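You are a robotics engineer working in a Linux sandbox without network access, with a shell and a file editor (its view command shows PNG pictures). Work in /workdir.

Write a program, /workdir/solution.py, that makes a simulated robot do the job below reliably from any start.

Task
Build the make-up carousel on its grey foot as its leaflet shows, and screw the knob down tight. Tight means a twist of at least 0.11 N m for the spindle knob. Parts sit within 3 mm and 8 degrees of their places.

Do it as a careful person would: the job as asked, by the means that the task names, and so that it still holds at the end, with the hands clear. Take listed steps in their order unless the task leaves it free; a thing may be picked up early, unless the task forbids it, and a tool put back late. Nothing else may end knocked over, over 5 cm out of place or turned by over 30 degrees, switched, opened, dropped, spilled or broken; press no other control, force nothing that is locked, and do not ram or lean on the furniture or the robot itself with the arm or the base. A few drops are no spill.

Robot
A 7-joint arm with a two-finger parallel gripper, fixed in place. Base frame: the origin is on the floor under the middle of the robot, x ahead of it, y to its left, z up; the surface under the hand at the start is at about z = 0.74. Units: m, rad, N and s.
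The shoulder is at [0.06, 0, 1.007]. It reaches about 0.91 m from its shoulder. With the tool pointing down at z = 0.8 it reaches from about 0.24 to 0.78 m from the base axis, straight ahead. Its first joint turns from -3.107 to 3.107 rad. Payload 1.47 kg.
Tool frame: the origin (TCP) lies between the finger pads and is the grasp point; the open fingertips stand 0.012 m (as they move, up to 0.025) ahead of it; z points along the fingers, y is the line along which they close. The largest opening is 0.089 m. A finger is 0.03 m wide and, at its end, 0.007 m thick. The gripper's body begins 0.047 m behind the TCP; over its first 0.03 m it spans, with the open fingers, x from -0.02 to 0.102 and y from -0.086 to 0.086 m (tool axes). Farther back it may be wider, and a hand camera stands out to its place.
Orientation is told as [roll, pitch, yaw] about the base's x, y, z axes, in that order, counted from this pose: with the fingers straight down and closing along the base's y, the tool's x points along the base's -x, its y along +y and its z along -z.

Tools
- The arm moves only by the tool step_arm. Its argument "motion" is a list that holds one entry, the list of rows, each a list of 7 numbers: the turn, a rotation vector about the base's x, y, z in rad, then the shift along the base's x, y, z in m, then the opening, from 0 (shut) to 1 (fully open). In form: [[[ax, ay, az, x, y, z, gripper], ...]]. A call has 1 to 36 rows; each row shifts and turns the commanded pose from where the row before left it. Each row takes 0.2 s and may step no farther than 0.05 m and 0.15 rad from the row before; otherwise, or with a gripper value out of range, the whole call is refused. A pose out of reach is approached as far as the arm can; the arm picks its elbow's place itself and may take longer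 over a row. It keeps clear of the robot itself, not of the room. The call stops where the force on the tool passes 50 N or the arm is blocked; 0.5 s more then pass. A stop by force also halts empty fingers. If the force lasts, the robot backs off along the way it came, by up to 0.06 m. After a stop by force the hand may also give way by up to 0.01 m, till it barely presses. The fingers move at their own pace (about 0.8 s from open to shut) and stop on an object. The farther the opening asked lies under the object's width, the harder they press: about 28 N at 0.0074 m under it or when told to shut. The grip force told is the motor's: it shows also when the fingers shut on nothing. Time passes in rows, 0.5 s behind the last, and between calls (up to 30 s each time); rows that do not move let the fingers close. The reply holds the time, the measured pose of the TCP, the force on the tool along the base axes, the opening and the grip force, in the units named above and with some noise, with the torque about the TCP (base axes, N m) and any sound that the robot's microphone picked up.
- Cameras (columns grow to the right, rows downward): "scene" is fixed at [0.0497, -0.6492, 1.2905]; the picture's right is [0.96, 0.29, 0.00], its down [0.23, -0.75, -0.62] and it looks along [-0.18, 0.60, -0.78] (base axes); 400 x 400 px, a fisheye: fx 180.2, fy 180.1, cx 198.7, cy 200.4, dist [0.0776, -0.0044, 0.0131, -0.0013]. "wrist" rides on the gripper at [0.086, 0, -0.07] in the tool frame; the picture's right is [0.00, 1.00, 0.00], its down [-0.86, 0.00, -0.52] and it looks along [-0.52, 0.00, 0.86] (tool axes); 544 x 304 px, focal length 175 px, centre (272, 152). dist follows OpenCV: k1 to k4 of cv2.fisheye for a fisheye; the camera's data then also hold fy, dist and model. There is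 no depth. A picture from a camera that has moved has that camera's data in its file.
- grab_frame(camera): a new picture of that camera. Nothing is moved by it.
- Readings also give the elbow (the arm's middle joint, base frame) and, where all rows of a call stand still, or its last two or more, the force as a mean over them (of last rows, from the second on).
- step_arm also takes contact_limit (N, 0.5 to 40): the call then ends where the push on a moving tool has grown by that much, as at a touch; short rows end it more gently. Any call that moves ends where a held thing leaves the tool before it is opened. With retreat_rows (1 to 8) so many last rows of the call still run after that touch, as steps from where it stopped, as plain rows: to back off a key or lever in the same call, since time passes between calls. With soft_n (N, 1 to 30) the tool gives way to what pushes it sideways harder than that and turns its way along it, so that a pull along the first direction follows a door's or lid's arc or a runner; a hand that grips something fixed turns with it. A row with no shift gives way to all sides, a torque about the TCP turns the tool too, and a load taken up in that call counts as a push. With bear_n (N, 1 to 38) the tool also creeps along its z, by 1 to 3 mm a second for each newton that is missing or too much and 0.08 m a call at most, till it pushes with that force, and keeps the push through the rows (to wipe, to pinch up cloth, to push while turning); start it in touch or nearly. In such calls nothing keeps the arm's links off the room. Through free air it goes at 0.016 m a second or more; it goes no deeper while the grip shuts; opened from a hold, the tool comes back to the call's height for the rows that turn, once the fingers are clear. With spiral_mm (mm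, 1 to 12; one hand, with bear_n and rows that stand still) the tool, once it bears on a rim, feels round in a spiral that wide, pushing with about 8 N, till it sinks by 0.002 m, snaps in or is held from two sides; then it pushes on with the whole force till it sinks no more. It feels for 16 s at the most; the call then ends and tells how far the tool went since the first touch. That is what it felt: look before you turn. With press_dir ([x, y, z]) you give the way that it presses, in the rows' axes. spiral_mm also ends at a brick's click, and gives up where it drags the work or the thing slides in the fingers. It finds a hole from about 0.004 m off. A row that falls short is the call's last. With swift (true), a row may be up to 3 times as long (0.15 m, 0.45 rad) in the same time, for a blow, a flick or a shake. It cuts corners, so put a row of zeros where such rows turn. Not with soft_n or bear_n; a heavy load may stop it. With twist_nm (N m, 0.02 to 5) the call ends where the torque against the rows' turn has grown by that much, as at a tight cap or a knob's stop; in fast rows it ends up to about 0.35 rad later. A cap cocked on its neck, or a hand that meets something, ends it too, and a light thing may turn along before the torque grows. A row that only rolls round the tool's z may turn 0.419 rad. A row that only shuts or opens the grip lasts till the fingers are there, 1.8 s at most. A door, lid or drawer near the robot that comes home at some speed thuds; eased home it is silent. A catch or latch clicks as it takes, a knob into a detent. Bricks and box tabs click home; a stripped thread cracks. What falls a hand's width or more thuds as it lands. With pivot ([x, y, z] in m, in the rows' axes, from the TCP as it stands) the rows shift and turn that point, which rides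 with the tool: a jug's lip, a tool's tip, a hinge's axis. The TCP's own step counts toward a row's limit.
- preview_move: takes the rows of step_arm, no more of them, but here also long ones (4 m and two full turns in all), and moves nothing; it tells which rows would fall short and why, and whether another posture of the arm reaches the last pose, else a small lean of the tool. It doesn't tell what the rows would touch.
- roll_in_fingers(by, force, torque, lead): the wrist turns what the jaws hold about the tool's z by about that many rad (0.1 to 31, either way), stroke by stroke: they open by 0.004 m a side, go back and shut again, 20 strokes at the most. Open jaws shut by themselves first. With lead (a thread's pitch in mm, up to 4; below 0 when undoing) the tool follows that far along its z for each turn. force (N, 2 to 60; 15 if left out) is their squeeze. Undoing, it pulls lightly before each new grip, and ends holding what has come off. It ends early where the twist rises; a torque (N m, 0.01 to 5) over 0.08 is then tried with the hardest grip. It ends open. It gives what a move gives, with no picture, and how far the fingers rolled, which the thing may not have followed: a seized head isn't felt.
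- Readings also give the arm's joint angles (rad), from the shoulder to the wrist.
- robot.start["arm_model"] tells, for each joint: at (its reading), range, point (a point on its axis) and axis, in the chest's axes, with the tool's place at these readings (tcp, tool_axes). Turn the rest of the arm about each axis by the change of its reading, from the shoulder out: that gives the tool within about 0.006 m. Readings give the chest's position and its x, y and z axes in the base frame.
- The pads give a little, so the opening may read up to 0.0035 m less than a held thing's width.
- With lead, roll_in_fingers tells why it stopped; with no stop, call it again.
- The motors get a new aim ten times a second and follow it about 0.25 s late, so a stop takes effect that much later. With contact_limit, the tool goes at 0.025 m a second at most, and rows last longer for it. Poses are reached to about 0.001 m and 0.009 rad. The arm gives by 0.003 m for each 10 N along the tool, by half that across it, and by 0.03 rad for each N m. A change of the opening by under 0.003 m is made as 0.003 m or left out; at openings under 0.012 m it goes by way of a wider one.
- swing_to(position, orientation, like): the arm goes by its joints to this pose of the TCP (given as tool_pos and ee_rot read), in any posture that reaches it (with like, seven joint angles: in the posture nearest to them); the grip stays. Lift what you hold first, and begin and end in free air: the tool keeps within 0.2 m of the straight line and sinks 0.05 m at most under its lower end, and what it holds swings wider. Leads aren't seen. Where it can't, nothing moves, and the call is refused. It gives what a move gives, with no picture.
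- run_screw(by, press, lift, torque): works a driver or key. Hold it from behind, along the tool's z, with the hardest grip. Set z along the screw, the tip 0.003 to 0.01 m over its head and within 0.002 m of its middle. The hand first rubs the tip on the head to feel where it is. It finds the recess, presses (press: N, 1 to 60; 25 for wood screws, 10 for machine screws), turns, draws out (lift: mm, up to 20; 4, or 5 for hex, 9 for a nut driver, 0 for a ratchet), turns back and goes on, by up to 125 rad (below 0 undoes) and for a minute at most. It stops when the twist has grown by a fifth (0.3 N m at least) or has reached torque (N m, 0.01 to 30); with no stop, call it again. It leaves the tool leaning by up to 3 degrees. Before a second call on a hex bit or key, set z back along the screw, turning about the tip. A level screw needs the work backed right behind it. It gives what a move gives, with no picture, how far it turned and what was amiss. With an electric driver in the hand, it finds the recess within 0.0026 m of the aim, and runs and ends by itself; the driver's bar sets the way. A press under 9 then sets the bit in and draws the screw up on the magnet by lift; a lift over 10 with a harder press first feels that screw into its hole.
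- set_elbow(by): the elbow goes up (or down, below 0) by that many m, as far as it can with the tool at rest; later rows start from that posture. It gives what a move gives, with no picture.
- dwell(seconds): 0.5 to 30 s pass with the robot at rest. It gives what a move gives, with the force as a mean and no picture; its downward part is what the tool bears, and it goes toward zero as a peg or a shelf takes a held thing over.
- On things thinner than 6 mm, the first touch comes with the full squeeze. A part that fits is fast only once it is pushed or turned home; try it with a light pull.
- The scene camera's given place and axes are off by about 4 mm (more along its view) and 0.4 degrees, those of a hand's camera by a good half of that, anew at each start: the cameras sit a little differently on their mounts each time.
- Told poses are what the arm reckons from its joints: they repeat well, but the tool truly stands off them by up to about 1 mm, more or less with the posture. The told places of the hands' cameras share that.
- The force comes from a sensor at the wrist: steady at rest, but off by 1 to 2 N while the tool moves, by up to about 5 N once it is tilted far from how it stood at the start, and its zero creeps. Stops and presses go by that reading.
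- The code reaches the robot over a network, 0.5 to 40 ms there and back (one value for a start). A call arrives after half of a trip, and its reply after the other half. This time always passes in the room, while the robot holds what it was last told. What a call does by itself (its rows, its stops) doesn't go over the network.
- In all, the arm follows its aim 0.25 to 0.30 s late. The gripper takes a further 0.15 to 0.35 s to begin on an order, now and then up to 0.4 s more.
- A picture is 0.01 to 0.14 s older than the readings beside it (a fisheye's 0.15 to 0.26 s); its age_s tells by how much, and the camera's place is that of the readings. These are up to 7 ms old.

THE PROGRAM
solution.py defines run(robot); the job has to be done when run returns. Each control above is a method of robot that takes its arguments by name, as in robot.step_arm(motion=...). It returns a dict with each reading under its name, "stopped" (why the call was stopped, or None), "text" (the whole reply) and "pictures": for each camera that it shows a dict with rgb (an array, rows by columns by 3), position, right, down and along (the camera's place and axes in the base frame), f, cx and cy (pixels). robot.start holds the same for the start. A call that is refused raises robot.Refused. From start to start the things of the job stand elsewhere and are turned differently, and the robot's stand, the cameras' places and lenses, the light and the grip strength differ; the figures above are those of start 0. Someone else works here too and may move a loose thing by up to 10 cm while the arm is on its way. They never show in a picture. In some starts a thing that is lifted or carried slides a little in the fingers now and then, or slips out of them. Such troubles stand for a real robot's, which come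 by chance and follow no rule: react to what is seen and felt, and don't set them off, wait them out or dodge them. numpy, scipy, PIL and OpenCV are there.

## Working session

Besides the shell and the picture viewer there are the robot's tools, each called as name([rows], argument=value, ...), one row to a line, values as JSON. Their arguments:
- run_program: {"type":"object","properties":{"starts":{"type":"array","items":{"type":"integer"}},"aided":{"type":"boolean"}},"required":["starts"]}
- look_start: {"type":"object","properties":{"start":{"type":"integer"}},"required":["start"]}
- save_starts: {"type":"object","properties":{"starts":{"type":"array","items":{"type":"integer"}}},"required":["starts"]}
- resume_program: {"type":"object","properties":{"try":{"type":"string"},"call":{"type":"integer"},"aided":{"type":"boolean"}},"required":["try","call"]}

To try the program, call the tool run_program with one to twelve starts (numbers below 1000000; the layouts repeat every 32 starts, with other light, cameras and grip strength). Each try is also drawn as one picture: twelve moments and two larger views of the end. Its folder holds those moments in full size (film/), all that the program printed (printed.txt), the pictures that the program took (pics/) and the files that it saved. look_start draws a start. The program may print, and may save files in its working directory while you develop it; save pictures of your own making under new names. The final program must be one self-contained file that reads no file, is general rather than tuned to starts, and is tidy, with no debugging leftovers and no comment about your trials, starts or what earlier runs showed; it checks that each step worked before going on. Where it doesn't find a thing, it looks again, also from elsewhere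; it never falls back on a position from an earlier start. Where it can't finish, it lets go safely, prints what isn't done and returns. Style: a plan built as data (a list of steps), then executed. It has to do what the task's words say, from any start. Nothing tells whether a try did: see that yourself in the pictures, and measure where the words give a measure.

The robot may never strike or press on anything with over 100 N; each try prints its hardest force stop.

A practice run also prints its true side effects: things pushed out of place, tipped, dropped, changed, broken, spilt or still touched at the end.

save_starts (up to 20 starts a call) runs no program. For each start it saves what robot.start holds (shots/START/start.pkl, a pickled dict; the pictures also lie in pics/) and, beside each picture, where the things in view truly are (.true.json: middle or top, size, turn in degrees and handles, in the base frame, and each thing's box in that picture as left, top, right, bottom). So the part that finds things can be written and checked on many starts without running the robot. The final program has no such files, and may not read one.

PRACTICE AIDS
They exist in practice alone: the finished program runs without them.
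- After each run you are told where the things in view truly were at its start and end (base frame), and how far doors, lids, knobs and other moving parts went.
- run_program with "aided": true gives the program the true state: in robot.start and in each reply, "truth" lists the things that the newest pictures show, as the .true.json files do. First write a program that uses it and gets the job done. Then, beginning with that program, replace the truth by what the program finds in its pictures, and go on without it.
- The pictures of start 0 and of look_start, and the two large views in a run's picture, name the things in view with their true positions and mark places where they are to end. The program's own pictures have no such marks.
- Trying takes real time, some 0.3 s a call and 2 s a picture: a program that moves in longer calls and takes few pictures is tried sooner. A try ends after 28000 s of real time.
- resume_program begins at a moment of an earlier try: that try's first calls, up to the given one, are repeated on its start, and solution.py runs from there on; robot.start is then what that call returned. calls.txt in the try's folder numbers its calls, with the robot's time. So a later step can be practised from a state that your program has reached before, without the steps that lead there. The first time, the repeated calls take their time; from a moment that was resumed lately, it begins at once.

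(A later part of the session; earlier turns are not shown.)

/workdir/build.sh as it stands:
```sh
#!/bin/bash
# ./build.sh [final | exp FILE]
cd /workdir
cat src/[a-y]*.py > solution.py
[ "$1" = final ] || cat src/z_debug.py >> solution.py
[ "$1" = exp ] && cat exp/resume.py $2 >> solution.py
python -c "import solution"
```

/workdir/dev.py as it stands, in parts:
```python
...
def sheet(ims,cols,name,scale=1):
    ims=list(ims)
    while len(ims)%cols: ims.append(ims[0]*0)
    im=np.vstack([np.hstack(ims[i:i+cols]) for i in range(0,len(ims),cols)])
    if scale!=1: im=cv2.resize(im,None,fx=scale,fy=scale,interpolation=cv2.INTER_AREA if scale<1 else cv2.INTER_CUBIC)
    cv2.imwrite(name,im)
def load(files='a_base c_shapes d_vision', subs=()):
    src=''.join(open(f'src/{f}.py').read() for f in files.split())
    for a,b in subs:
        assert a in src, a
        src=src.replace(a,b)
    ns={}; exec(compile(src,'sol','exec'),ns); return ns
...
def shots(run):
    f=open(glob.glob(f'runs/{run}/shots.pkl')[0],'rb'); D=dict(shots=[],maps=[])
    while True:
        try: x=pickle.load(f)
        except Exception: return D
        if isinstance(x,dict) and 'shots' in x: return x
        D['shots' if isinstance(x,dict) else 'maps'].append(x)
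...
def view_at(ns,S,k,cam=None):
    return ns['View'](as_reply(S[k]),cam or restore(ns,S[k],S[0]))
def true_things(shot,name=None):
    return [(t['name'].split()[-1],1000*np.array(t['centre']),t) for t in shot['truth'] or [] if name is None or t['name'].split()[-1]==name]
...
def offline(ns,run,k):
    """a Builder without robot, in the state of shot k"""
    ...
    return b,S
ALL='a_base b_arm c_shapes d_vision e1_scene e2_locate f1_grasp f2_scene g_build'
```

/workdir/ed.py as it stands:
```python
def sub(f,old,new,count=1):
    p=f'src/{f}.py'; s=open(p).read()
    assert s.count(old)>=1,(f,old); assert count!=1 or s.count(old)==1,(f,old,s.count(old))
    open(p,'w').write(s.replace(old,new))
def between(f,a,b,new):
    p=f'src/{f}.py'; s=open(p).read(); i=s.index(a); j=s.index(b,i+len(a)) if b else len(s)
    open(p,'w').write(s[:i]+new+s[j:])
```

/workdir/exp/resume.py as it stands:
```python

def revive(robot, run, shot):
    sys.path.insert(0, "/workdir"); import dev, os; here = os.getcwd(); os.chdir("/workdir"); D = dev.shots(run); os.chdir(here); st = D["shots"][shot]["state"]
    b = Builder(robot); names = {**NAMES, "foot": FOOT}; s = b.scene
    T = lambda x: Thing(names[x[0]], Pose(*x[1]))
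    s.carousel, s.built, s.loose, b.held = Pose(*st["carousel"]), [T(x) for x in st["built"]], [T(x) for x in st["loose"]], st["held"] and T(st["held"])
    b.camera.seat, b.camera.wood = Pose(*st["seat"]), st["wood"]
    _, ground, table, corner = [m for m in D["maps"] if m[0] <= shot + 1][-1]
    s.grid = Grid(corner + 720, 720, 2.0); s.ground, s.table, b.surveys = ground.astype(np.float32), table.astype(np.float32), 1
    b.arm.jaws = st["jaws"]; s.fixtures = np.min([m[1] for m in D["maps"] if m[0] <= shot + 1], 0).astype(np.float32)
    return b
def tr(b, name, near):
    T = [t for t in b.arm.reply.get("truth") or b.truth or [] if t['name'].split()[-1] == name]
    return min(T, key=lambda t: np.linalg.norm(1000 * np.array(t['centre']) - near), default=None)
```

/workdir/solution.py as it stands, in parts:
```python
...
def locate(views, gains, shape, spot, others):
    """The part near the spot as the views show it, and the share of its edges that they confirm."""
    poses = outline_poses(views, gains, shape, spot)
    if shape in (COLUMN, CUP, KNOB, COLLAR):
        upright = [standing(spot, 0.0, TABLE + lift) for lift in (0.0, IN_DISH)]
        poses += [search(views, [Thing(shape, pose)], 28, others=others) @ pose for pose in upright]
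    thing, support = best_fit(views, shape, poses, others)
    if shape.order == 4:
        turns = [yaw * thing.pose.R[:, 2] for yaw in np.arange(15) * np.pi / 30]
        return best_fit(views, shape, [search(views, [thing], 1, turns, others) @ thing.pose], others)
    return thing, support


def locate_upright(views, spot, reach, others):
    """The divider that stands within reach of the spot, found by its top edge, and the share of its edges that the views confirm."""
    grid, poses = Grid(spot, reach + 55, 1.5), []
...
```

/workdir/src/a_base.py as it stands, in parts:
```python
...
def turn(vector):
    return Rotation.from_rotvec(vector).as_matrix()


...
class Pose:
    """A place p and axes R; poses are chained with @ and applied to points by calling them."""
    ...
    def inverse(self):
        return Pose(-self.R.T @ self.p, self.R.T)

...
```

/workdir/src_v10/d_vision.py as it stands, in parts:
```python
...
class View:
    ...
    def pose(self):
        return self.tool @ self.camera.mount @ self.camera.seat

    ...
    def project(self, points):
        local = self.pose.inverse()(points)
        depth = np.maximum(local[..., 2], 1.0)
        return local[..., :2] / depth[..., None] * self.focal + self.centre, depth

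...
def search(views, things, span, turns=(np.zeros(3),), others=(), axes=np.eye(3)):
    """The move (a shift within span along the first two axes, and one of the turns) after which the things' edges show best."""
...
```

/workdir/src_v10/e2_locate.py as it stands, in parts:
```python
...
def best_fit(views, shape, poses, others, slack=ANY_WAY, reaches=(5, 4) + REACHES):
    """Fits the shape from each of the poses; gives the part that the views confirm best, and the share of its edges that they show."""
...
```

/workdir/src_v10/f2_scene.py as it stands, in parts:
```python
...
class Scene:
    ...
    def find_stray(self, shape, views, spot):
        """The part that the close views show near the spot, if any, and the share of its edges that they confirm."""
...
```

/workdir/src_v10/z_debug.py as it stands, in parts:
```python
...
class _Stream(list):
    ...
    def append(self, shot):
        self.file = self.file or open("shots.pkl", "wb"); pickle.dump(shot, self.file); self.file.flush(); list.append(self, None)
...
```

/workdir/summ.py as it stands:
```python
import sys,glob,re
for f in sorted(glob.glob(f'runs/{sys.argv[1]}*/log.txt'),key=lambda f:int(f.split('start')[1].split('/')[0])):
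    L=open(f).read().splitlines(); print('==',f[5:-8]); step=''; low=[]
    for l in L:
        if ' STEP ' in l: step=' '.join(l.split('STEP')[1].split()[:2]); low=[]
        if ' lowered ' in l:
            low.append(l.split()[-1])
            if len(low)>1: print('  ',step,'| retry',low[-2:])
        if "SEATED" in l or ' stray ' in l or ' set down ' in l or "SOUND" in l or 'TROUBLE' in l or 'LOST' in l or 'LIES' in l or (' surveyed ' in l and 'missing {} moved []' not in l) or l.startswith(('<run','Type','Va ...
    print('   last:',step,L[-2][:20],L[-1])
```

```bash
cd /workdir && python - <<'E'
from ed import *
sub('e2_locate','''    thing, support = best_fit(views, shape, poses, others)
    if shape.order == 4:
''','''    thing, support = best_fit(views, shape, poses, others)
    for _ in range(3):  # a fit can come to rest a little askew
        middle, before = Pose(thing.middle), support
        tipped = [middle @ Pose(R=turn(0.15 * side * axis)) @ middle.inverse() @ thing.pose for axis in thing.pose.R.T for side in (-1, 1)]
        thing, support = best_fit(views, shape, [thing.pose] + tipped, others)
        if support < before + 0.02:
            break
    if shape.order == 4:
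''')
E
cat > t78.py <<'E'
import dev,sys,glob,numpy as np,re,os,time
from multiprocessing import Pool
def job(f):
    run=f[5:-8]; out=[]
    L=[re.search(r'#(\d+).* stray (\w+) \[([^]]*)\] r\[[^]]*\] (\d\.\d\d) \[([^]]*)\]',l) for l in open(f)]
    L=[(int(m[1]),m[2],np.array(m[3].split(),float),float(m[4]),np.array(m[5].split(),float)) for m in L if m and m[2]!='ball' and 0.13<float(m[4])<0.36]
    if not L or not os.path.exists(f'runs/{run}/shots.pkl'): return out
    D=dev.shots(run); dev.shots=lambda r:D; S=D['shots']; seen=[]
    new=dev.load(dev.ALL); old=dev.load(dev.ALL,[('for _ in range(3):  # a fit','for _ in range(0):  # a fit')])
    for k,name,p,sup,spot in L:
        if k>=len(S) or not all('seek' in S[j]['tag'] for j in (k-2,k-1,k)) or any(np.linalg.norm(spot-x)<40 for x in seen): continue
        seen.append(spot); line=f'{run[:3]}_{run[9:]} {k} {name}'
        for ns in (old,new):
            try: b,_=dev.offline(ns,run,k)
            except Exception: break
            s=b.scene; V=[dev.view_at(ns,S,j,b.camera) for j in (k-2,k-1,k)]; t0=time.time()
            th,sup=s.find_stray(ns[name.upper()],V,spot)
            T=[(np.linalg.norm(th.middle-c),t['tilt']) for j in (k-2,k-1,k) for _,c,t in dev.true_things(S[j],name)]; e=min(T,default=(999,0))
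            line+=f' | err {e[0]:.0f} {np.degrees(th.pose.tilt):.0f}/{e[1]} sup {sup:.2f} {time.time()-t0:.0f}s'
        else: out.append(line)
        if len(seen)>=4: break
    return out
if __name__=='__main__':
    with Pool(2,maxtasksperchild=1) as p:
        for o in p.imap(job,sorted(glob.glob('runs/04[6-9]*/log.txt')+glob.glob('runs/05*/log.txt'))):
            for l in o: print(l,flush=True)
E
timeout 570 python t78.py
```

```text
046_321 81 divider | err 2 0/0 sup 0.00 4s | err 2 0/0 sup 0.00 5s
046_321 101 collar | err 999 88/0 sup 0.23 1s | err 999 89/0 sup 0.24 1s
046_329 101 divider | err 150 88/0 sup 0.21 3s | err 151 90/0 sup 0.26 4s
047_332 110 divider | err 344 93/0 sup 0.17 2s | err 343 90/0 sup 0.21 3s
047_332 113 divider | err 220 103/0 sup 0.23 3s | err 220 103/0 sup 0.24 4s
047_339 124 collar | err 46 80/13 sup 0.18 2s | err 46 77/13 sup 0.18 3s
047_339 150 collar | err 113 0/13 sup 0.22 2s | err 113 5/13 sup 0.21 3s
047_339 156 collar | err 999 58/0 sup 0.09 1s | err 999 48/0 sup 0.20 1s
048_344 106 divider | err 344 97/0 sup 0.20 2s | err 345 99/0 sup 0.20 3s
048_347 435 column | err 405 47/90 sup 0.25 2s | err 405 46/90 sup 0.24 2s
048_347 441 column | err 169 94/90 sup 0.16 3s | err 170 93/90 sup 0.19 4s
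048_347 444 column | err 171 91/90 sup 0.18 3s | err 171 90/90 sup 0.17 4s
050_355 147 divider | err 2 78/77 sup 0.33 5s | err 2 78/77 sup 0.33 5s
050_356 164 divider | err 1 66/65 sup 0.62 6s | err 1 66/65 sup 0.62 7s
050_357 289 divider | err 2 0/0 sup 0.00 4s | err 2 0/0 sup 0.00 5s
050_359 114 divider | err 0 0/0 sup 0.33 3s | err 0 0/0 sup 0.33 4s
050_359 203 divider | err 372 105/0 sup 0.23 3s | err 367 99/0 sup 0.25 4s
050_359 209 divider | err 404 104/0 sup 0.22 3s | err 403 102/0 sup 0.22 3s
050_359 249 divider | err 253 110/1 sup 0.18 4s | err 249 101/1 sup 0.20 4s
050_360 296 collar | err 999 85/0 sup 0.14 2s | err 999 82/0 sup 0.16 3s
050_360 336 collar | err 999 90/0 sup 0.19 1s | err 999 90/0 sup 0.19 1s
050_360 418 knob | err 2 95/90 sup 0.34 1s | err 1 92/90 sup 0.60 2s
050_361 241 divider | err 2 0/0 sup 0.00 4s | err 2 0/0 sup 0.00 5s
057_362 126 divider | err 27 0/0 sup 0.19 4s | err 27 0/0 sup 0.19 5s
057_362 149 divider | err 21 83/0 sup 0.23 4s | err 21 88/0 sup 0.31 5s
057_362 152 divider | err 26 0/0 sup 0.21 5s | err 26 0/0 sup 0.21 5s
057_362 191 divider | err 1 107/107 sup 0.35 4s | err 1 107/107 sup 0.34 5s
057_363 80 divider | err 3 0/4 sup 0.32 4s | err 3 0/4 sup 0.32 4s
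057_363 86 divider | err 123 35/0 sup 0.22 3s | err 121 32/0 sup 0.23 3s
057_364 85 divider | err 0 89/90 sup 0.28 5s | err 0 89/90 sup 0.28 4s
057_364 88 divider | err 1 89/90 sup 0.31 4s | err 1 89/90 sup 0.31 5s
057_365 111 divider | err 140 20/66 sup 0.15 4s | err 140 21/66 sup 0.16 4s
057_365 154 divider | err 1 67/66 sup 0.57 6s | err 1 68/66 sup 0.57 7s
057_365 176 divider | err 1 90/90 sup 0.30 4s | err 1 90/90 sup 0.30 4s
057_365 199 divider | err 12 132/90 sup 0.13 5s | err 13 132/90 sup 0.15 5s
058_363 80 divider | err 3 55/45 sup 0.27 5s | err 2 46/45 sup 0.51 6s
058_363 100 divider | err 113 106/6 sup 0.14 3s | err 113 104/6 sup 0.15 3s
058_363 106 divider | err 438 0/6 sup 0.17 3s | err 438 0/6 sup 0.17 3s
058_363 120 divider | err 3 0/6 sup 0.23 4s | err 2 47/46 sup 0.32 5s
058_365 112 divider | err 1 89/90 sup 0.32 3s | err 1 89/90 sup 0.32 4s
```

```bash
cd /workdir && ./build.sh; df -h . | tail -1
```

```text
/dev/vda        252G   22G   60G  27% /
```

run_program(starts=[372,373,374,375,376,377,378,379,380,381,382,383], aided=true)

```text
start 372: the program ran to its end; ended at 1179 s after 645 calls; force stops 0; side effects: none; picture: runs/059_start372/film.png
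truly, at the start (base frame, m): carousel foot middle [0.358, 0.458, 0.812], turned -45.0 degrees; turntable dish middle [0.143, 0.523, 0.752], turned 43.0 degrees; grooved column middle [0.447, 0.383, 0.785], turned -29.0 degrees; dish divider middle [0.528, 0.361, 0.775], turned -133.0 degrees; dish divider middle [0.557, 0.334, 0.775], turned -133.0 degrees; dish divider middle [0.586, 0.307, 0.775], turned -133.0 degrees; dish divider middle [0.615, 0.279, 0.775], turned -133.0 degrees; cup deck middle [0.252, 0.683, 0.748], turned -45.0 degrees; brush cup middle [0.324, 0.592, 0.762], turned -114.0 degrees; brush cup middle [0.434, 0.23, 0.762], turned 8.0 degrees; brush cup middle [0.489, 0.161, 0.762], turned -45.0 degrees; brush cup middle [0.629, 0.155, 0.762], turned -116.0 degrees; bearing ball middle [0.336, 0.326, 0.748], turned 40.0 degrees; bearing ball middle [0.468, 0.064, 0.748], turned -32.0 degrees; bearing ball middle [0.509, 0.21, 0.748], turned -171.0 degrees; bearing ball middle [0.515, 0.263, 0.748], turned -164.0 degrees
truly, at the end (base frame, m): turntable dish middle [0.358, 0.459, 0.78], turned 8.0 degrees; dish divider middle [0.344, 0.502, 0.802], turned 108.0 degrees; dish divider middle [0.402, 0.473, 0.802], turned 19.0 degrees; dish divider middle [0.315, 0.444, 0.802], turned -161.0 degrees; cup deck middle [0.358, 0.459, 0.865], turned -71.0 degrees; brush cup middle [0.378, 0.498, 0.864], turned -114.0 degrees; brush cup middle [0.319, 0.478, 0.864], turned -44.0 degrees; brush cup middle [0.339, 0.419, 0.864], turned 3.0 degrees; brush cup middle [0.398, 0.439, 0.864], turned -154.0 degrees; spindle collar middle [0.358, 0.459, 0.868], turned 130.0 degrees; spindle knob middle [0.358, 0.459, 0.888], turned -153.0 degrees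; carousel leaflet middle [0.603, 0.659, 0.873], turned -54.0 degrees; divider block middle [0.572, 0.32, 0.748], turned -43.0 degrees; ball block middle [0.375, 0.205, 0.746], turned -45.0 degrees
the knob is tight at 0.21 N m

start 373: the program ran to its end; ended at 1299 s after 717 calls; force stops 0; side effects: none; picture: runs/059_start373/film.png
truly, at the start (base frame, m): carousel foot middle [0.39, -0.131, 0.812], turned -89.0 degrees; turntable dish middle [0.321, 0.084, 0.752], turned -87.0 degrees; grooved column middle [0.259, -0.089, 0.785], turned 70.0 degrees; dish divider middle [0.523, -0.259, 0.775], turned -176.0 degrees; dish divider middle [0.527, -0.299, 0.775], turned -176.0 degrees; dish divider middle [0.53, -0.339, 0.775], turned -176.0 degrees; dish divider middle [0.533, -0.379, 0.775], turned -176.0 degrees; cup deck middle [0.521, 0.068, 0.748], turned -30.0 degrees; brush cup middle [0.266, -0.534, 0.762], turned -130.0 degrees; brush cup middle [0.329, -0.407, 0.762], turned -48.0 degrees; brush cup middle [0.559, -0.502, 0.762], turned -33.0 degrees; brush cup middle [0.427, -0.469, 0.762], turned 93.0 degrees; bearing ball middle [0.342, -0.319, 0.748], turned 12.0 degrees; bearing ball middle [0.426, -0.38, 0.748], turned -150.0 degrees; bearing ball middle [0.327, -0.249, 0.748], turned -10.0 degrees; bearing ball middle [0.383, -0.4, 0.748], turned 21.0 degrees
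truly, at the end (base frame, m): carousel foot middle [0.39, -0.13, 0.812], turned -88.0 degrees; turntable dish middle [0.39, -0.13, 0.78], turned -108.0 degrees; grooved column middle [0.39, -0.13, 0.817], turned 110.0 degrees; dish divider middle [0.433, -0.115, 0.802], turned 19.0 degrees; dish divider middle [0.405, -0.173, 0.802], turned -69.0 degrees; dish divider middle [0.375, -0.087, 0.802], turned 108.0 degrees; dish divider middle [0.347, -0.145, 0.802], turned -161.0 degrees; cup deck middle [0.39, -0.13, 0.865], turned -70.0 degrees; brush cup middle [0.349, -0.111, 0.864], turned -80.0 degrees; brush cup middle [0.408, -0.09, 0.864], turned 76.0 degrees; brush cup middle [0.429, -0.149, 0.864], turned -14.0 degrees; brush cup middle [0.371, -0.17, 0.864], turned 25.0 degrees; spindle collar middle [0.389, -0.13, 0.868], turned -75.0 degrees; spindle knob middle [0.39, -0.13, 0.888], turned 41.0 degrees; ball block middle [0.26, -0.32, 0.746], turned -90.0 degrees; divider block middle [0.528, -0.319, 0.748], turned -86.0 degrees
truly, parts that move: light switch rocker turns from -7 (shut) to 7 (open) degrees: 7 at the start, 7 to 7 on the way, 7 at the end
the knob is tight at 0.18 N m

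start 374: the program ran to its end; ended at 1825 s after 1029 calls; force stops 0; side effects: none; picture: runs/059_start374/film.png
truly, at the start (base frame, m): carousel foot middle [0.219, 0.49, 0.812], turned -1.0 degrees; turntable dish middle [0.018, 0.377, 0.752], turned -86.0 degrees; grooved column middle [0.286, 0.622, 0.785], turned 11.0 degrees; dish divider middle [0.381, 0.569, 0.775], turned -90.0 degrees; dish divider middle [0.421, 0.569, 0.775], turned -90.0 degrees; dish divider middle [0.461, 0.569, 0.775], turned -90.0 degrees; dish divider middle [0.501, 0.569, 0.775], turned -90.0 degrees; cup deck middle [0.041, 0.576, 0.748], turned -2.0 degrees; brush cup middle [0.576, 0.433, 0.762], turned 143.0 degrees; brush cup middle [0.625, 0.539, 0.762], turned 102.0 degrees; brush cup middle [0.421, 0.467, 0.762], turned 91.0 degrees; brush cup middle [0.492, 0.472, 0.762], turned -152.0 degrees; bearing ball middle [0.577, 0.269, 0.748], turned -13.0 degrees; bearing ball middle [0.53, 0.289, 0.748], turned 54.0 degrees; bearing ball middle [0.501, 0.363, 0.756], turned 169.0 degrees; bearing ball middle [0.342, 0.476, 0.748], turned 62.0 degrees
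truly, at the end (base frame, m): turntable dish middle [0.22, 0.49, 0.78], turned 167.0 degrees; cup deck middle [0.219, 0.491, 0.865], turned -56.0 degrees; brush cup middle [0.211, 0.448, 0.864], turned -171.0 degrees; brush cup middle [0.228, 0.535, 0.864], turned -52.0 degrees; brush cup middle [0.262, 0.483, 0.864], turned 49.0 degrees; brush cup middle [0.176, 0.499, 0.864], turned 152.0 degrees; spindle collar middle [0.219, 0.49, 0.868], turned -3.0 degrees; spindle knob middle [0.219, 0.49, 0.888], turned 48.0 degrees; carousel leaflet middle [0.193, 0.793, 0.873], turned -9.0 degrees; divider block middle [0.441, 0.569, 0.748], turned 0.0 degrees; ball block middle [0.436, 0.359, 0.746], turned 3.0 degrees
the knob is tight at 0.17 N m

start 375: the program ran to its end; ended at 1291 s after 717 calls; force stops 0; side effects: none; picture: runs/059_start375/film.png
truly, at the start (base frame, m): carousel foot middle [0.415, 0.465, 0.812], turned 88.0 degrees; turntable dish middle [0.388, 0.67, 0.752], turned -3.0 degrees; grooved column middle [0.388, 0.081, 0.785], turned 114.0 degrees; dish divider middle [0.56, 0.319, 0.775], turned -175.0 degrees; dish divider middle [0.563, 0.279, 0.775], turned -175.0 degrees; dish divider middle [0.567, 0.239, 0.775], turned -175.0 degrees; dish divider middle [0.57, 0.199, 0.775], turned -175.0 degrees; cup deck middle [0.572, 0.638, 0.748], turned -94.0 degrees; brush cup middle [0.395, 0.329, 0.762], turned -88.0 degrees; brush cup middle [0.471, 0.233, 0.762], turned -21.0 degrees; brush cup middle [0.363, 0.163, 0.762], turned -3.0 degrees; brush cup middle [0.525, 0.129, 0.762], turned 34.0 degrees; bearing ball middle [0.476, 0.363, 0.748], turned 145.0 degrees; bearing ball middle [0.465, 0.317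, 0.748], turned -167.0 degrees; bearing ball middle [0.409, 0.229, 0.748], turned -18.0 degrees; bearing ball middle [0.265, 0.464, 0.748], turned 102.0 degrees
truly, at the end (base frame, m): turntable dish middle [0.415, 0.465, 0.78], turned 41.0 degrees; dish divider middle [0.414, 0.511, 0.802], turned 91.0 degrees; dish divider middle [0.461, 0.465, 0.802], turned 0.0 degrees; cup deck middle [0.415, 0.465, 0.865], turned 1.0 degrees; brush cup middle [0.446, 0.497, 0.864], turned 15.0 degrees; brush cup middle [0.383, 0.496, 0.864], turned 83.0 degrees; brush cup middle [0.446, 0.434, 0.864], turned -65.0 degrees; brush cup middle [0.384, 0.434, 0.864], turned 69.0 degrees; spindle collar middle [0.415, 0.465, 0.868], turned 68.0 degrees; spindle knob middle [0.415, 0.465, 0.888], turned 94.0 degrees; ball block middle [0.31, 0.28, 0.746], turned -90.0 degrees; divider block middle [0.565, 0.259, 0.748], turned -85.0 degrees; carousel leaflet middle [0.786, 0.469, 0.873], turned -85.0 degrees
the knob is tight at 0.20 N m

start 376: the program ran to its end; ended at 1440 s after 794 calls; force stops 0; side effects: none; picture: runs/059_start376/film.png
truly, at the start (base frame, m): carousel foot middle [0.452, -0.182, 0.812], turned 91.0 degrees; turntable dish middle [0.321, 0.027, 0.752], turned -87.0 degrees; grooved column middle [0.26, -0.549, 0.785], turned 6.0 degrees; dish divider middle [0.548, -0.329, 0.775], turned 171.0 degrees; dish divider middle [0.542, -0.368, 0.775], turned 171.0 degrees; dish divider middle [0.536, -0.408, 0.775], turned 171.0 degrees; dish divider middle [0.53, -0.447, 0.775], turned 171.0 degrees; cup deck middle [0.522, 0.054, 0.748], turned -83.0 degrees; brush cup middle [0.33, -0.177, 0.762], turned -56.0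 degrees; brush cup middle [0.339, -0.109, 0.762], turned -113.0 degrees; brush cup middle [0.638, -0.46, 0.762], turned -78.0 degrees; brush cup middle [0.416, -0.5, 0.762], turned 177.0 degrees; bearing ball middle [0.331, -0.374, 0.748], turned 87.0 degrees; bearing ball middle [0.316, -0.424, 0.748], turned -41.0 degrees; bearing ball middle [0.336, -0.46, 0.748], turned 26.0 degrees; bearing ball middle [0.214, -0.448, 0.748], turned 142.0 degrees
truly, at the end (base frame, m): carousel foot middle [0.452, -0.182, 0.812], turned 91.0 degrees; turntable dish middle [0.453, -0.182, 0.78], turned -131.0 degrees; grooved column middle [0.452, -0.182, 0.817], turned 18.0 degrees; dish divider middle [0.497, -0.168, 0.802], turned 18.0 degrees; dish divider middle [0.467, -0.226, 0.802], turned -71.0 degrees; dish divider middle [0.439, -0.139, 0.802], turned 107.0 degrees; dish divider middle [0.409, -0.196, 0.802], turned -162.0 degrees; cup deck middle [0.453, -0.182, 0.865], turned -72.0 degrees; brush cup middle [0.433, -0.222, 0.864], turned 21.0 degrees; brush cup middle [0.413, -0.162, 0.864], turned 118.0 degrees; brush cup middle [0.492, -0.202, 0.864], turned -63.0 degrees; brush cup middle [0.473, -0.143, 0.864], turned -59.0 degrees; spindle collar middle [0.453, -0.182, 0.868], turned -105.0 degrees; spindle knob middle [0.452, -0.182, 0.888], turned -41.0 degrees; carousel leaflet middle [0.753, -0.151, 0.873], turned -94.0 degrees; divider block middle [0.539, -0.388, 0.748], turned -99.0 degrees
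truly, parts that move: light switch rocker turns from -7 (shut) to 7 (open) degrees: 7 at the start, 7 to 7 on the way, 7 at the end
the knob is tight at 0.18 N m

start 377: the program ran to its end; ended at 1729 s after 965 calls; force stops 0; side effects: none; picture: runs/059_start377/film.png
truly, at the start (base frame, m): carousel foot middle [0.172, 0.458, 0.812], turned 2.0 degrees; turntable dish middle [-0.03, 0.371, 0.752], turned 9.0 degrees; grooved column middle [0.172, 0.581, 0.785], turned -111.0 degrees; dish divider middle [0.33, 0.557, 0.775], turned -88.0 degrees; dish divider middle [0.37, 0.559, 0.775], turned -88.0 degrees; dish divider middle [0.41, 0.56, 0.775], turned -88.0 degrees; dish divider middle [0.45, 0.561, 0.775], turned -88.0 degrees; cup deck middle [-0.02, 0.564, 0.748], turned 0.0 degrees; brush cup middle [0.186, 0.307, 0.762], turned -68.0 degrees; brush cup middle [0.544, 0.511, 0.762], turned -32.0 degrees; brush cup middle [0.355, 0.455, 0.762], turned -58.0 degrees; brush cup middle [0.513, 0.693, 0.762], turned 69.0 degrees; bearing ball middle [0.273, 0.563, 0.748], turned -29.0 degrees; bearing ball middle [0.546, 0.443, 0.748], turned -99.0 degrees; bearing ball middle [0.483, 0.476, 0.748], turned 135.0 degrees; bearing ball middle [0.453, 0.39, 0.748], turned -70.0 degrees
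truly, at the end (base frame, m): turntable dish middle [0.172, 0.458, 0.78], turned -15.0 degrees; dish divider middle [0.143, 0.494, 0.802], turned 128.0 degrees; dish divider middle [0.208, 0.486, 0.802], turned 39.0 degrees; dish divider middle [0.136, 0.429, 0.802], turned -142.0 degrees; cup deck middle [0.172, 0.458, 0.865], turned 39.0 degrees; brush cup middle [0.168, 0.415, 0.864], turned -25.0 degrees; brush cup middle [0.216, 0.454, 0.864], turned -112.0 degrees; brush cup middle [0.128, 0.463, 0.864], turned -122.0 degrees; brush cup middle [0.176, 0.502, 0.864], turned 120.0 degrees; spindle collar middle [0.172, 0.458, 0.868], turned -119.0 degrees; spindle knob middle [0.172, 0.458, 0.888], turned 79.0 degrees; carousel leaflet middle [0.222, 0.748, 0.873], turned 1.0 degrees; divider block middle [0.39, 0.559, 0.748], turned 2.0 degrees; ball block middle [0.37, 0.31, 0.746], turned 0.0 degrees
the knob is tight at 0.17 N m

start 378: the program ran to its end; ended at 1271 s after 684 calls; force stops 0; side effects: none; picture: runs/059_start378/film.png
truly, at the start (base frame, m): carousel foot middle [0.42, -0.18, 0.812], turned -90.0 degrees; turntable dish middle [0.331, 0.036, 0.752], turned -90.0 degrees; grooved column middle [0.556, -0.541, 0.785], turned 83.0 degrees; dish divider middle [0.548, -0.334, 0.775], turned 170.0 degrees; dish divider middle [0.542, -0.374, 0.775], turned 170.0 degrees; dish divider middle [0.535, -0.413, 0.775], turned 170.0 degrees; dish divider middle [0.528, -0.453, 0.775], turned 170.0 degrees; cup deck middle [0.531, 0.038, 0.748], turned -86.0 degrees; brush cup middle [0.436, -0.288, 0.762], turned -81.0 degrees; brush cup middle [0.312, -0.1, 0.762], turned -88.0 degrees; brush cup middle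 [0.33, -0.571, 0.762], turned -127.0 degrees; brush cup middle [0.379, -0.413, 0.762], turned 178.0 degrees; bearing ball middle [0.323, -0.285, 0.748], turned -173.0 degrees; bearing ball middle [0.315, -0.238, 0.748], turned -61.0 degrees; bearing ball middle [0.314, -0.465, 0.748], turned 156.0 degrees; spindle collar middle [0.318, -0.509, 0.745], turned -134.0 degrees
truly, at the end (base frame, m): turntable dish middle [0.421, -0.179, 0.78], turned -151.0 degrees; grooved column middle [0.42, -0.179, 0.817], turned 116.0 degrees; dish divider middle [0.461, -0.159, 0.802], turned 26.0 degrees; dish divider middle [0.441, -0.221, 0.802], turned -64.0 degrees; dish divider middle [0.38, -0.2, 0.802], turned -154.0 degrees; cup deck middle [0.42, -0.179, 0.865], turned -154.0 degrees; brush cup middle [0.379, -0.164, 0.864], turned -38.0 degrees; brush cup middle [0.461, -0.193, 0.864], turned 132.0 degrees; brush cup middle [0.435, -0.137, 0.864], turned -177.0 degrees; brush cup middle [0.406, -0.221, 0.864], turned 128.0 degrees; spindle collar middle [0.42, -0.179, 0.868], turned -102.0 degrees; spindle knob middle [0.42, -0.18, 0.888], turned 46.0 degrees; carousel leaflet middle [0.725, -0.232, 0.873], turned -90.0 degrees; divider block middle [0.538, -0.393, 0.748], turned -100.0 degrees; ball block middle [0.26, -0.37, 0.746], turned -90.0 degrees
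the knob is tight at 0.19 N m

start 379: the program ran to its end; ended at 1510 s after 864 calls; force stops 0; side effects: none; picture: runs/059_start379/film.png
truly, at the start (base frame, m): carousel foot middle [0.22, 0.562, 0.812], turned -94.0 degrees; turntable dish middle [0.012, 0.414, 0.752], turned -2.0 degrees; grooved column middle [0.546, 0.73, 0.785], turned 42.0 degrees; dish divider middle [0.381, 0.618, 0.775], turned -89.0 degrees; dish divider middle [0.421, 0.618, 0.775], turned -89.0 degrees; dish divider middle [0.461, 0.619, 0.775], turned -89.0 degrees; dish divider middle [0.501, 0.62, 0.775], turned -89.0 degrees; cup deck middle [0.035, 0.607, 0.748], turned -98.0 degrees; brush cup middle [0.417, 0.418, 0.762], turned 42.0 degrees; brush cup middle [0.501, 0.428, 0.762], turned -69.0 degrees; brush cup middle [0.297, 0.677, 0.762], turned -178.0 degrees; brush cup middle [0.562, 0.506, 0.762], turned 149.0 degrees; spindle collar middle [0.585, 0.636, 0.745], turned -175.0 degrees; spindle knob middle [0.335, 0.454, 0.753], turned 130.0 degrees
truly, at the end (base frame, m): turntable dish middle [0.18, 0.643, 0.78], turned -18.0 degrees; dish divider middle [0.143, 0.616, 0.802], turned -143.0 degrees; dish divider middle [0.151, 0.679, 0.802], turned 127.0 degrees; cup deck middle [0.179, 0.643, 0.865], turned -51.0 degrees; brush cup middle [0.222, 0.638, 0.864], turned 173.0 degrees; brush cup middle [0.174, 0.6, 0.864], turned -30.0 degrees; brush cup middle [0.184, 0.687, 0.864], turned -8.0 degrees; brush cup middle [0.135, 0.649, 0.864], turned -75.0 degrees; spindle collar middle [0.179, 0.643, 0.868], turned -120.0 degrees; spindle knob middle [0.179, 0.643, 0.888], turned 105.0 degrees; carousel leaflet middle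 [0.266, 0.84, 0.873], turned -8.0 degrees; divider block middle [0.441, 0.619, 0.748], turned 1.0 degrees
the knob is tight at 0.18 N m

start 380: the program ran to its end; ended at 1173 s after 658 calls; force stops 0; side effects: none; picture: runs/059_start380/film.png
truly, at the start (base frame, m): carousel foot middle [0.168, 0.519, 0.812], turned -94.0 degrees; turntable dish middle [-0.031, 0.436, 0.752], turned 2.0 degrees; grooved column middle [0.334, 0.506, 0.785], turned -35.0 degrees; dish divider middle [0.336, 0.616, 0.775], turned -92.0 degrees; dish divider middle [0.456, 0.612, 0.775], turned -92.0 degrees; cup deck middle [-0.038, 0.63, 0.748], turned -179.0 degrees; brush cup middle [0.333, 0.42, 0.762], turned 64.0 degrees; brush cup middle [0.417, 0.439, 0.762], turned -131.0 degrees; brush cup middle [0.253, 0.643, 0.762], turned -70.0 degrees; brush cup middle [0.514, 0.516, 0.762], turned 122.0 degrees; bearing ball middle [0.163, 0.398, 0.748], turned -49.0 degrees; bearing ball middle [0.271, 0.572, 0.748], turned 139.0 degrees; bearing ball middle [0.21, 0.365, 0.748], turned 165.0 degrees; spindle collar middle [0.525, 0.449, 0.745], turned -7.0 degrees; spindle knob middle [0.092, 0.368, 0.753], turned 78.0 degrees; ball block middle [0.37, 0.36, 0.746], turned 0.0 degrees
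truly, at the end (base frame, m): turntable dish middle [0.167, 0.52, 0.78], turned -17.0 degrees; dish divider middle [0.138, 0.555, 0.802], turned 129.0 degrees; dish divider middle [0.203, 0.549, 0.802], turned 40.0 degrees; dish divider middle [0.197, 0.485, 0.802], turned -50.0 degrees; cup deck middle [0.168, 0.52, 0.865], turned 130.0 degrees; brush cup middle [0.123, 0.524, 0.864], turned -5.0 degrees; brush cup middle [0.164, 0.476, 0.864], turned -97.0 degrees; brush cup middle [0.211, 0.516, 0.864], turned -90.0 degrees; brush cup middle [0.172, 0.564, 0.864], turned 149.0 degrees; spindle collar middle [0.168, 0.519, 0.868], turned 3.0 degrees; spindle knob middle [0.168, 0.519, 0.888], turned 66.0 degrees; divider block middle [0.396, 0.614, 0.748], turned -2.0 degrees; carousel leaflet middle [0.249, 0.847, 0.873], turned -6.0 degrees; ball block middle [0.37, 0.36, 0.746], turned 0.0 degrees
the knob is tight at 0.16 N m

start 381: the program ran to its end; ended at 1247 s after 688 calls; force stops 0; side effects: none; picture: runs/059_start381/film.png
truly, at the start (base frame, m): carousel foot middle [0.535, 0.162, 0.812], turned -50.0 degrees; turntable dish middle [0.326, 0.25, 0.752], turned 157.0 degrees; grooved column middle [0.682, -0.054, 0.785], turned 141.0 degrees; dish divider middle [0.701, 0.121, 0.775], turned -134.0 degrees; dish divider middle [0.73, 0.094, 0.775], turned -134.0 degrees; dish divider middle [0.759, 0.066, 0.775], turned -134.0 degrees; dish divider middle [0.788, 0.039, 0.775], turned -134.0 degrees; cup deck middle [0.475, 0.382, 0.748], turned -47.0 degrees; brush cup middle [0.892, -0.017, 0.762], turned -127.0 degrees; brush cup middle [0.694, -0.221, 0.762], turned -104.0 degrees; brush cup middle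 [0.822, -0.14, 0.762], turned 174.0 degrees; brush cup middle [0.738, 0.205, 0.762], turned -39.0 degrees; bearing ball middle [0.45, 0.078, 0.748], turned -161.0 degrees; bearing ball middle [0.452, 0.017, 0.748], turned 180.0 degrees; spindle collar middle [0.645, 0.263, 0.745], turned 138.0 degrees; spindle knob middle [0.579, 0.295, 0.753], turned 100.0 degrees
truly, at the end (base frame, m): turntable dish middle [0.535, 0.163, 0.78], turned 137.0 degrees; dish divider middle [0.55, 0.206, 0.802], turned 70.0 degrees; dish divider middle [0.492, 0.177, 0.802], turned 160.0 degrees; dish divider middle [0.52, 0.12, 0.802], turned -110.0 degrees; cup deck middle [0.535, 0.163, 0.865], turned -107.0 degrees; brush cup middle [0.574, 0.183, 0.864], turned -96.0 degrees; brush cup middle [0.515, 0.202, 0.864], turned -151.0 degrees; brush cup middle [0.555, 0.124, 0.864], turned 118.0 degrees; brush cup middle [0.496, 0.143, 0.864], turned 106.0 degrees; spindle collar middle [0.535, 0.163, 0.868], turned -106.0 degrees; spindle knob middle [0.535, 0.163, 0.888], turned 13.0 degrees; divider block middle [0.745, 0.08, 0.748], turned -44.0 degrees; ball block middle [0.587, -0.078, 0.746], turned -45.0 degrees; carousel leaflet middle [0.808, 0.351, 0.873], turned -40.0 degrees
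the knob is tight at 0.16 N m

start 382: the program ran to its end; ended at 1195 s after 664 calls; force stops 0; side effects: none; picture: runs/059_start382/film.png
truly, at the start (base frame, m): carousel foot middle [0.213, 0.453, 0.812], turned -1.0 degrees; turntable dish middle [-0.022, 0.385, 0.752], turned 5.0 degrees; grooved column middle [0.344, 0.441, 0.785], turned -2.0 degrees; dish divider middle [0.344, 0.56, 0.775], turned -90.0 degrees; dish divider middle [0.384, 0.56, 0.775], turned -90.0 degrees; dish divider middle [0.424, 0.56, 0.775], turned -90.0 degrees; dish divider middle [0.464, 0.56, 0.775], turned -90.0 degrees; cup deck middle [0.024, 0.571, 0.748], turned 5.0 degrees; brush cup middle [0.14, 0.619, 0.762], turned -104.0 degrees; brush cup middle [0.127, 0.326, 0.762], turned -103.0 degrees; brush cup middle [0.551, 0.415, 0.762], turned -86.0 degrees; brush cup middle [0.452, 0.686, 0.762], turned -170.0 degrees; bearing ball middle [0.548, 0.463, 0.748], turned -6.0 degrees; bearing ball middle [0.451, 0.452, 0.748], turned 111.0 degrees; spindle collar middle [0.448, 0.403, 0.745], turned -13.0 degrees; spindle knob middle [0.203, 0.275, 0.753], turned 68.0 degrees
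truly, at the end (base frame, m): turntable dish middle [0.214, 0.453, 0.78], turned -25.0 degrees; dish divider middle [0.197, 0.496, 0.802], turned 111.0 degrees; dish divider middle [0.257, 0.469, 0.802], turned 20.0 degrees; dish divider middle [0.171, 0.438, 0.802], turned -161.0 degrees; cup deck middle [0.214, 0.453, 0.865], turned 20.0 degrees; brush cup middle [0.254, 0.435, 0.864], turned 17.0 degrees; brush cup middle [0.195, 0.413, 0.864], turned -129.0 degrees; brush cup middle [0.174, 0.472, 0.864], turned 24.0 degrees; brush cup middle [0.232, 0.493, 0.864], turned -165.0 degrees; spindle collar middle [0.213, 0.453, 0.868], turned 21.0 degrees; spindle knob middle [0.213, 0.453, 0.888], turned 91.0 degrees; ball block middle [0.37, 0.31, 0.746], turned 0.0 degrees; divider block middle [0.403, 0.56, 0.748], turned 0.0 degrees; carousel leaflet middle [0.156, 0.773, 0.873], turned -1.0 degrees
the knob is tight at 0.19 N m

start 383: the program ran to its end; ended at 1771 s after 1014 calls; force stops 0; side effects: none; picture: runs/059_start383/film.png
truly, at the start (base frame, m): carousel foot middle [0.28, 0.47, 0.812], turned 0.0 degrees; turntable dish middle [0.077, 0.344, 0.752], turned -95.0 degrees; grooved column middle [0.717, 0.477, 0.785], turned 169.0 degrees; dish divider middle [0.442, 0.567, 0.775], turned -91.0 degrees; dish divider middle [0.482, 0.566, 0.775], turned -91.0 degrees; dish divider middle [0.522, 0.565, 0.775], turned -91.0 degrees; dish divider middle [0.562, 0.564, 0.775], turned -91.0 degrees; cup deck middle [0.109, 0.554, 0.748], turned 4.0 degrees; brush cup middle [0.53, 0.468, 0.762], turned -29.0 degrees; brush cup middle [0.287, 0.293, 0.762], turned 79.0 degrees; brush cup middle [0.608, 0.663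, 0.762], turned 178.0 degrees; brush cup middle [0.648, 0.541, 0.762], turned 2.0 degrees; bearing ball middle [0.329, 0.574, 0.748], turned -134.0 degrees; spindle collar middle [0.431, 0.476, 0.745], turned -148.0 degrees; spindle knob middle [0.218, 0.323, 0.753], turned -162.0 degrees; carousel leaflet middle [0.198, 0.792, 0.873], turned -15.0 degrees
truly, at the end (base frame, m): turntable dish middle [0.28, 0.471, 0.78], turned -106.0 degrees; dish divider middle [0.259, 0.512, 0.802], turned 117.0 degrees; dish divider middle [0.321, 0.491, 0.802], turned 27.0 degrees; dish divider middle [0.24, 0.45, 0.802], turned -153.0 degrees; cup deck middle [0.28, 0.471, 0.865], turned 27.0 degrees; brush cup middle [0.238, 0.484, 0.864], turned -89.0 degrees; brush cup middle [0.267, 0.429, 0.864], turned 109.0 degrees; brush cup middle [0.294, 0.513, 0.864], turned -76.0 degrees; brush cup middle [0.322, 0.457, 0.864], turned -57.0 degrees; spindle collar middle [0.28, 0.47, 0.868], turned -121.0 degrees; spindle knob middle [0.28, 0.47, 0.888], turned -99.0 degrees; divider block middle [0.502, 0.565, 0.748], turned -1.0 degrees; carousel leaflet middle [0.198, 0.792, 0.873], turned -15.0 degrees; ball block middle [0.47, 0.31, 0.746], turned 0.0 degrees
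the knob is tight at 0.16 N m
```

```bash
cd /workdir && cp -r src src_v11 && python summ.py 059 | grep -v "cup . | retry\|SEATED ball" | cut -c1-190 | head -70
```

```text
== 059_start372
   last: cup 4 [1175 #124 c644] car cpu 74 rss 386
== 059_start373
   cup 4 | [1136 #120 c625] TROUBLE the cup is not where it was || []
   cup 4 | [1181 #126 c653] stray cup [ 501.16 -434.19  740.  ] 0.54 [ 503.75 -426.23  783.  ] | err [-0.8 -0.2  0.5] mytilt 0 yaw 0 tilt 0
   last: cup 4 [1295 #143 c716] car cpu 132 rss 383
== 059_start374
   make room | [121 #18 c71] set down column [614. 328. 740.] | err [ 328.  -294.     0.5] mytilt 0 yaw 4 tilt 0
   make room | [169 #21 c91] set down collar [-56. 630. 740.] | err [-265.   22.    0.] mytilt 0 yaw 0 tilt 0
   ball 6 | [402 #51 c242] TROUBLE the ball is in the way of the fingers || ["stopped in row 8: the force on the tool changed by as much as was asked; the commanded pose now lies on 
   ball 6 | [447 #57 c269] stray ball [501.37 364.91 748.  ] 0.83 [498.37 364.91 758.  ] | err [0.4 1.9 0. ] mytilt 0 yaw 0 tilt 16
   column over | retry ['60.90', '63.50']
   column over | retry ['63.50', '74.40']
   column over | retry ['74.40', '-0.10']
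   divider 1 | retry ['84.90', '85.00']
   divider 1 | retry ['85.00', '84.80']
   divider 1 | retry ['84.80', '0.50']
   cup 4 | [1606 #168 c911] TROUBLE the cup does not go in || []
   cup 4 | [1726 #177 c973] TROUBLE a pose was out of reach || ['out of reach, approached as far as the arm can: row 3 (row 3: the arm is stretched; short by 0.019 m and 0.0 rad)']
   cup 4 | [1824 #192 c1025] SEATED cup 3  | err [-0.2 -1.  -0. ] mytilt 0 yaw 0 tilt 0
   last: cup 4 [1824 #192 c1025] SE cpu 171 rss 382
== 059_start375
   find the | [44 #12 c37] surveyed missing {} moved ['knob'] carousel [414.94 464.14 740.  ]
   collar over | retry ['8.10', '-0.40']
   last: cup 4 [1288 #140 c716] car cpu 75 rss 386
== 059_start376
   divider 4 | [682 #84 c431] TROUBLE stopped in row 5: the held thing left the tool; the commanded pose is now the measured one || ['stopped in row 5: the held thing left the tool; the
   divider 4 | [682 #85 c432] LOST divider [ 0.12  0.34 60.15] [ 505.5  -367.2   842.65] 
   divider 4 | [727 #91 c460] stray divider [ 518.27 -413.9   758.9 ] 0.67 [ 525.68 -391.3   753.  ] | err [-0.3 -0.2 -0.2] mytilt 90 yaw 1 tilt 90
   divider 4 | [818 #105 c511] set down divider [ 318. -586.  740.] | err [-205. -202.   11.] mytilt 0 yaw -66 tilt 90
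   collar over | retry ['7.60', '0.10']
   last: cup 4 [1436 #155 c793] car cpu 102 rss 386
== 059_start377
   column over | [409 #56 c265] TROUBLE the column is not where it was || []
   column over | [449 #62 c291] stray column [172.58 581.23 740.  ] 0.38 [175.12 578.13 813.  ] | err [0.6 0.2 0.5] mytilt 0 yaw 0 tilt 0
   column over | [477 #65 c306] stray column [ 32.52 705.81 839.85] 0.21 [ 27.12 678.13 798.  ] | err [-136.8   97.9   18.3] mytilt 144 yaw 39 tilt 0
   column over | [499 #68 c318] stray column [ 61.93 664.87 877.05] 0.13 [ 63.12 658.13 853.  ] | err [-115.8  115.1  124.6] mytilt 44 yaw -34 tilt 0
   divider 2 | [684 #94 c435] TROUBLE stopped in row 5: the held thing left the tool; the commanded pose is now the measured one || ['stopped in row 5: the held thing left the tool; the
   divider 2 | [684 #95 c436] LOST divider [20.43  0.03 60.59] [329.1  531.3  852.59] 
   divider 2 | [729 #101 c465] stray divider [348.08 557.67 757.  ] 0.29 [353.34 559.86 778.  ] | err [-0.9  2.7 -0. ] mytilt 0 yaw 0 tilt 0
   divider 2 | [754 #104 c478] stray divider [409.9  559.85 745.  ] 0.00 [397.34 595.86 743.  ] | err [-0.1 -0.1 -0. ] mytilt 0 yaw -0 tilt 0
   divider 2 | [779 #107 c491] stray divider [405.15 605.4  754.17] 0.15 [441.34 555.86 743.  ] | err [ -4.   15.6 -24. ] mytilt 96 yaw -90 tilt 0
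   divider 2 | [824 #118 c525] surveyed missing {'divider': 1} moved [] carousel [172.26 457.79 740.  ]
   divider 2 | [876 #124 c549] stray divider [348.86 554.89 757.  ] 0.43 [353.34 559.86 778.  ] | err [-0.1 -0.1 -0. ] mytilt 0 yaw 1 tilt 0
   cup 4 | [1560 #181 c862] TROUBLE the cup is not where it was || []
   cup 4 | [1598 #186 c886] stray cup [561.84 615.69 740.  ] 0.62 [557.62 613.5  768.  ] | err [ 0.8 -0.3  0.5] mytilt 0 yaw 0 tilt 0
   last: cup 4 [1726 #204 c955] car cpu 178 rss 394
== 059_start378
   make room | [112 #18 c68] set down cup [ 408. -500.  740.] | err [ 29.  -87.    0.5] mytilt 0 yaw 0 tilt 0
   last: cup 4 [1267 #130 c683] car cpu 75 rss 387
== 059_start379
   find the | [52 #13 c42] TROUBLE the foot is not where it was || []
   make room | [200 #41 c144] set down cup [260. 450. 740.] | err [-157.    32.     0.5] mytilt 0 yaw 0 tilt 0
   ball 1 | [238 #45 c168] TROUBLE a pose was out of reach || ['out of reach, approached as far as the arm can: row 5 (row 5: the arm is stretched; short by 0.034 m and 0.0 rad)']
   divider 2 | retry ['84.80', '0.30']
   last: cup 4 [1506 #167 c853] car cpu 84 rss 386
== 059_start380
   last: cup 4 [1169 #127 c656] car cpu 74 rss 383
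== 059_start381
   collar over | retry ['8.40', '-0.10']
   last: cup 4 [1244 #129 c687] car cpu 73 rss 385
== 059_start382
   last: cup 4 [1191 #125 c662] car cpu 77 rss 383
== 059_start383
   divider 2 | [553 #71 c359] TROUBLE stopped in row 15: the held thing left the tool; the commanded pose is now the measured one || ['stopped in row 15: the held thing left the tool; t
   divider 2 | [553 #72 c360] LOST divider [ 9.4   0.17 62.3 ] [153.6  447.   880.71] 
   divider 2 | [597 #78 c387] stray divider [200.94 465.22 742.3 ] 0.66 [168.37 451.99 743.  ] | err [0.  0.1 0.3] mytilt 90 yaw 0 tilt 90
   divider 2 | [664 #91 c430] TROUBLE the divider is not in the fingers || ['stopped in row 3: the held thing left the tool; the commanded pose is now the measured one']
   divider 2 | [664 #92 c431] LOST divider [-6.   -0.   32.64] [181.9  465.5  769.71] 
   divider 2 | [704 #98 c457] stray divider [202.28 456.17 742.14] 0.71 [166.64 444.65 743.  ] | err [0.3 0.5 0.8] mytilt 89 yaw 0 tilt 90
```

```bash
cd /workdir && cat > t79.py <<'E'
import dev,sys,glob,numpy as np
for f in sorted(glob.glob(f'runs/{sys.argv[1]}_*/shots.pkl')):
    run=f[5:-10]; S=dev.shots(run)['shots']; out=[]
    # last picture before the dish is fetched, and before the deck is fetched
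    def last(cond): return [x for x in S if x['state'] and cond([n for n,_ in x['state']['built']]) and 'inspect' in x['tag']][-1]
    x=last(lambda n:n.count('ball')==6 and 'dish' not in n); c0=x['state']['carousel'][0]
    B={tuple(c.round()) for y in S if y['state'] and not any(n=='dish' for n,_ in y['state']['built']) for _,c,t in dev.true_things(y,'ball') if np.hypot(*(c-c0)[:2])<60}
    seats={int(round(np.degrees(np.arctan2(c[1]-c0[1],c[0]-c0[0]))/20)) for c in B if abs(c[2]-760)<1.5}
    x=last(lambda n:n.count('divider')==4 and 'deck' not in n); c0=x['state']['carousel'][0]
    D=[(round(np.hypot(*(c-c0)[:2])),int(c[2]),t['tilt'],round((t['yaw']-np.degrees(np.arctan2(c[1]-c0[1],c[0]-c0[0]))+180)%360-180)) for _,c,t in dev.true_things(x,'divider')]
    print(run,'ball seats seen',len(seats),'dividers (r,z,tilt,yaw)',D)
E
python t79.py 059
```

```text
059_start372 ball seats seen 5 dividers (r,z,tilt,yaw) [(45, 802, 0, 1), (46, 802, 0, 1), (45, 802, 0, -1), (45, 802, 0, 0)]
059_start373 ball seats seen 6 dividers (r,z,tilt,yaw) [(46, 802, 0, -1), (45, 802, 0, 1), (46, 802, 0, -1), (46, 802, 0, -1)]
059_start374 ball seats seen 6 dividers (r,z,tilt,yaw) [(46, 802, 0, 0), (46, 802, 0, 0), (46, 802, 0, 1), (46, 802, 0, 0)]
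059_start375 ball seats seen 6 dividers (r,z,tilt,yaw) [(46, 802, 0, 0), (46, 802, 0, 1), (46, 802, 0, -1), (45, 802, 0, -1)]
059_start376 ball seats seen 6 dividers (r,z,tilt,yaw) [(46, 802, 0, 0), (46, 802, 0, 2), (46, 802, 0, 0), (47, 802, 0, 1)]
059_start377 ball seats seen 6 dividers (r,z,tilt,yaw) [(46, 802, 0, 0), (45, 802, 0, 0), (46, 802, 0, -1), (46, 802, 0, -1)]
059_start378 ball seats seen 6 dividers (r,z,tilt,yaw) [(46, 802, 0, 1), (47, 802, 0, 0), (45, 802, 0, -1), (45, 802, 0, -1)]
059_start379 ball seats seen 6 dividers (r,z,tilt,yaw) [(45, 802, 0, 0), (45, 802, 0, 2), (45, 802, 0, -1), (45, 802, 0, 0)]
059_start380 ball seats seen 6 dividers (r,z,tilt,yaw) [(46, 802, 0, 1), (45, 802, 0, 2), (46, 802, 0, -2), (46, 802, 0, 0)]
059_start381 ball seats seen 6 dividers (r,z,tilt,yaw) [(46, 802, 0, -1), (46, 802, 0, 0), (46, 802, 0, -1), (45, 802, 0, 0)]
059_start382 ball seats seen 5 dividers (r,z,tilt,yaw) [(45, 802, 0, 0), (46, 802, 0, 0), (45, 802, 0, -1), (46, 802, 0, -1)]
059_start383 ball seats seen 5 dividers (r,z,tilt,yaw) [(46, 802, 0, 0), (47, 802, 0, 0), (46, 802, 0, 0), (45, 802, 0, 0)]
```

```bash
cd /workdir && cat > t80.py <<'E'
import dev,sys,numpy as np,cv2
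ns=dev.load(dev.ALL); ims=[]
for run in sys.argv[1:]:
    S=dev.shots(run)['shots']
    ks=[k for k,x in enumerate(S) if x['state'] and [n for n,_ in x['state']['built']].count('ball')==6 and not any(n=='dish' for n,_ in x['state']['built']) and ('inspect' in x['tag'] or 'insert' in x['tag'])]
    for k in ks[:1]+[j for j in ks if 'insert' in S[j]['tag']][:1]:
        v=dev.view_at(ns,S,k); c=v.project(S[k]['state']['carousel'][0][None]+[0,0,15])[0][0]; z=2.6
        ims.append(cv2.warpAffine(v.rgb[...,::-1],np.array([[z,0,200-z*c[0]],[0,z,200-z*c[1]]]),(400,400),flags=cv2.INTER_CUBIC))
dev.sheet(ims[::2]+ims[1::2],3,'v/a.png')
E
python t80.py 059_start372 059_start382 059_start383
```

```text
(no output)
```

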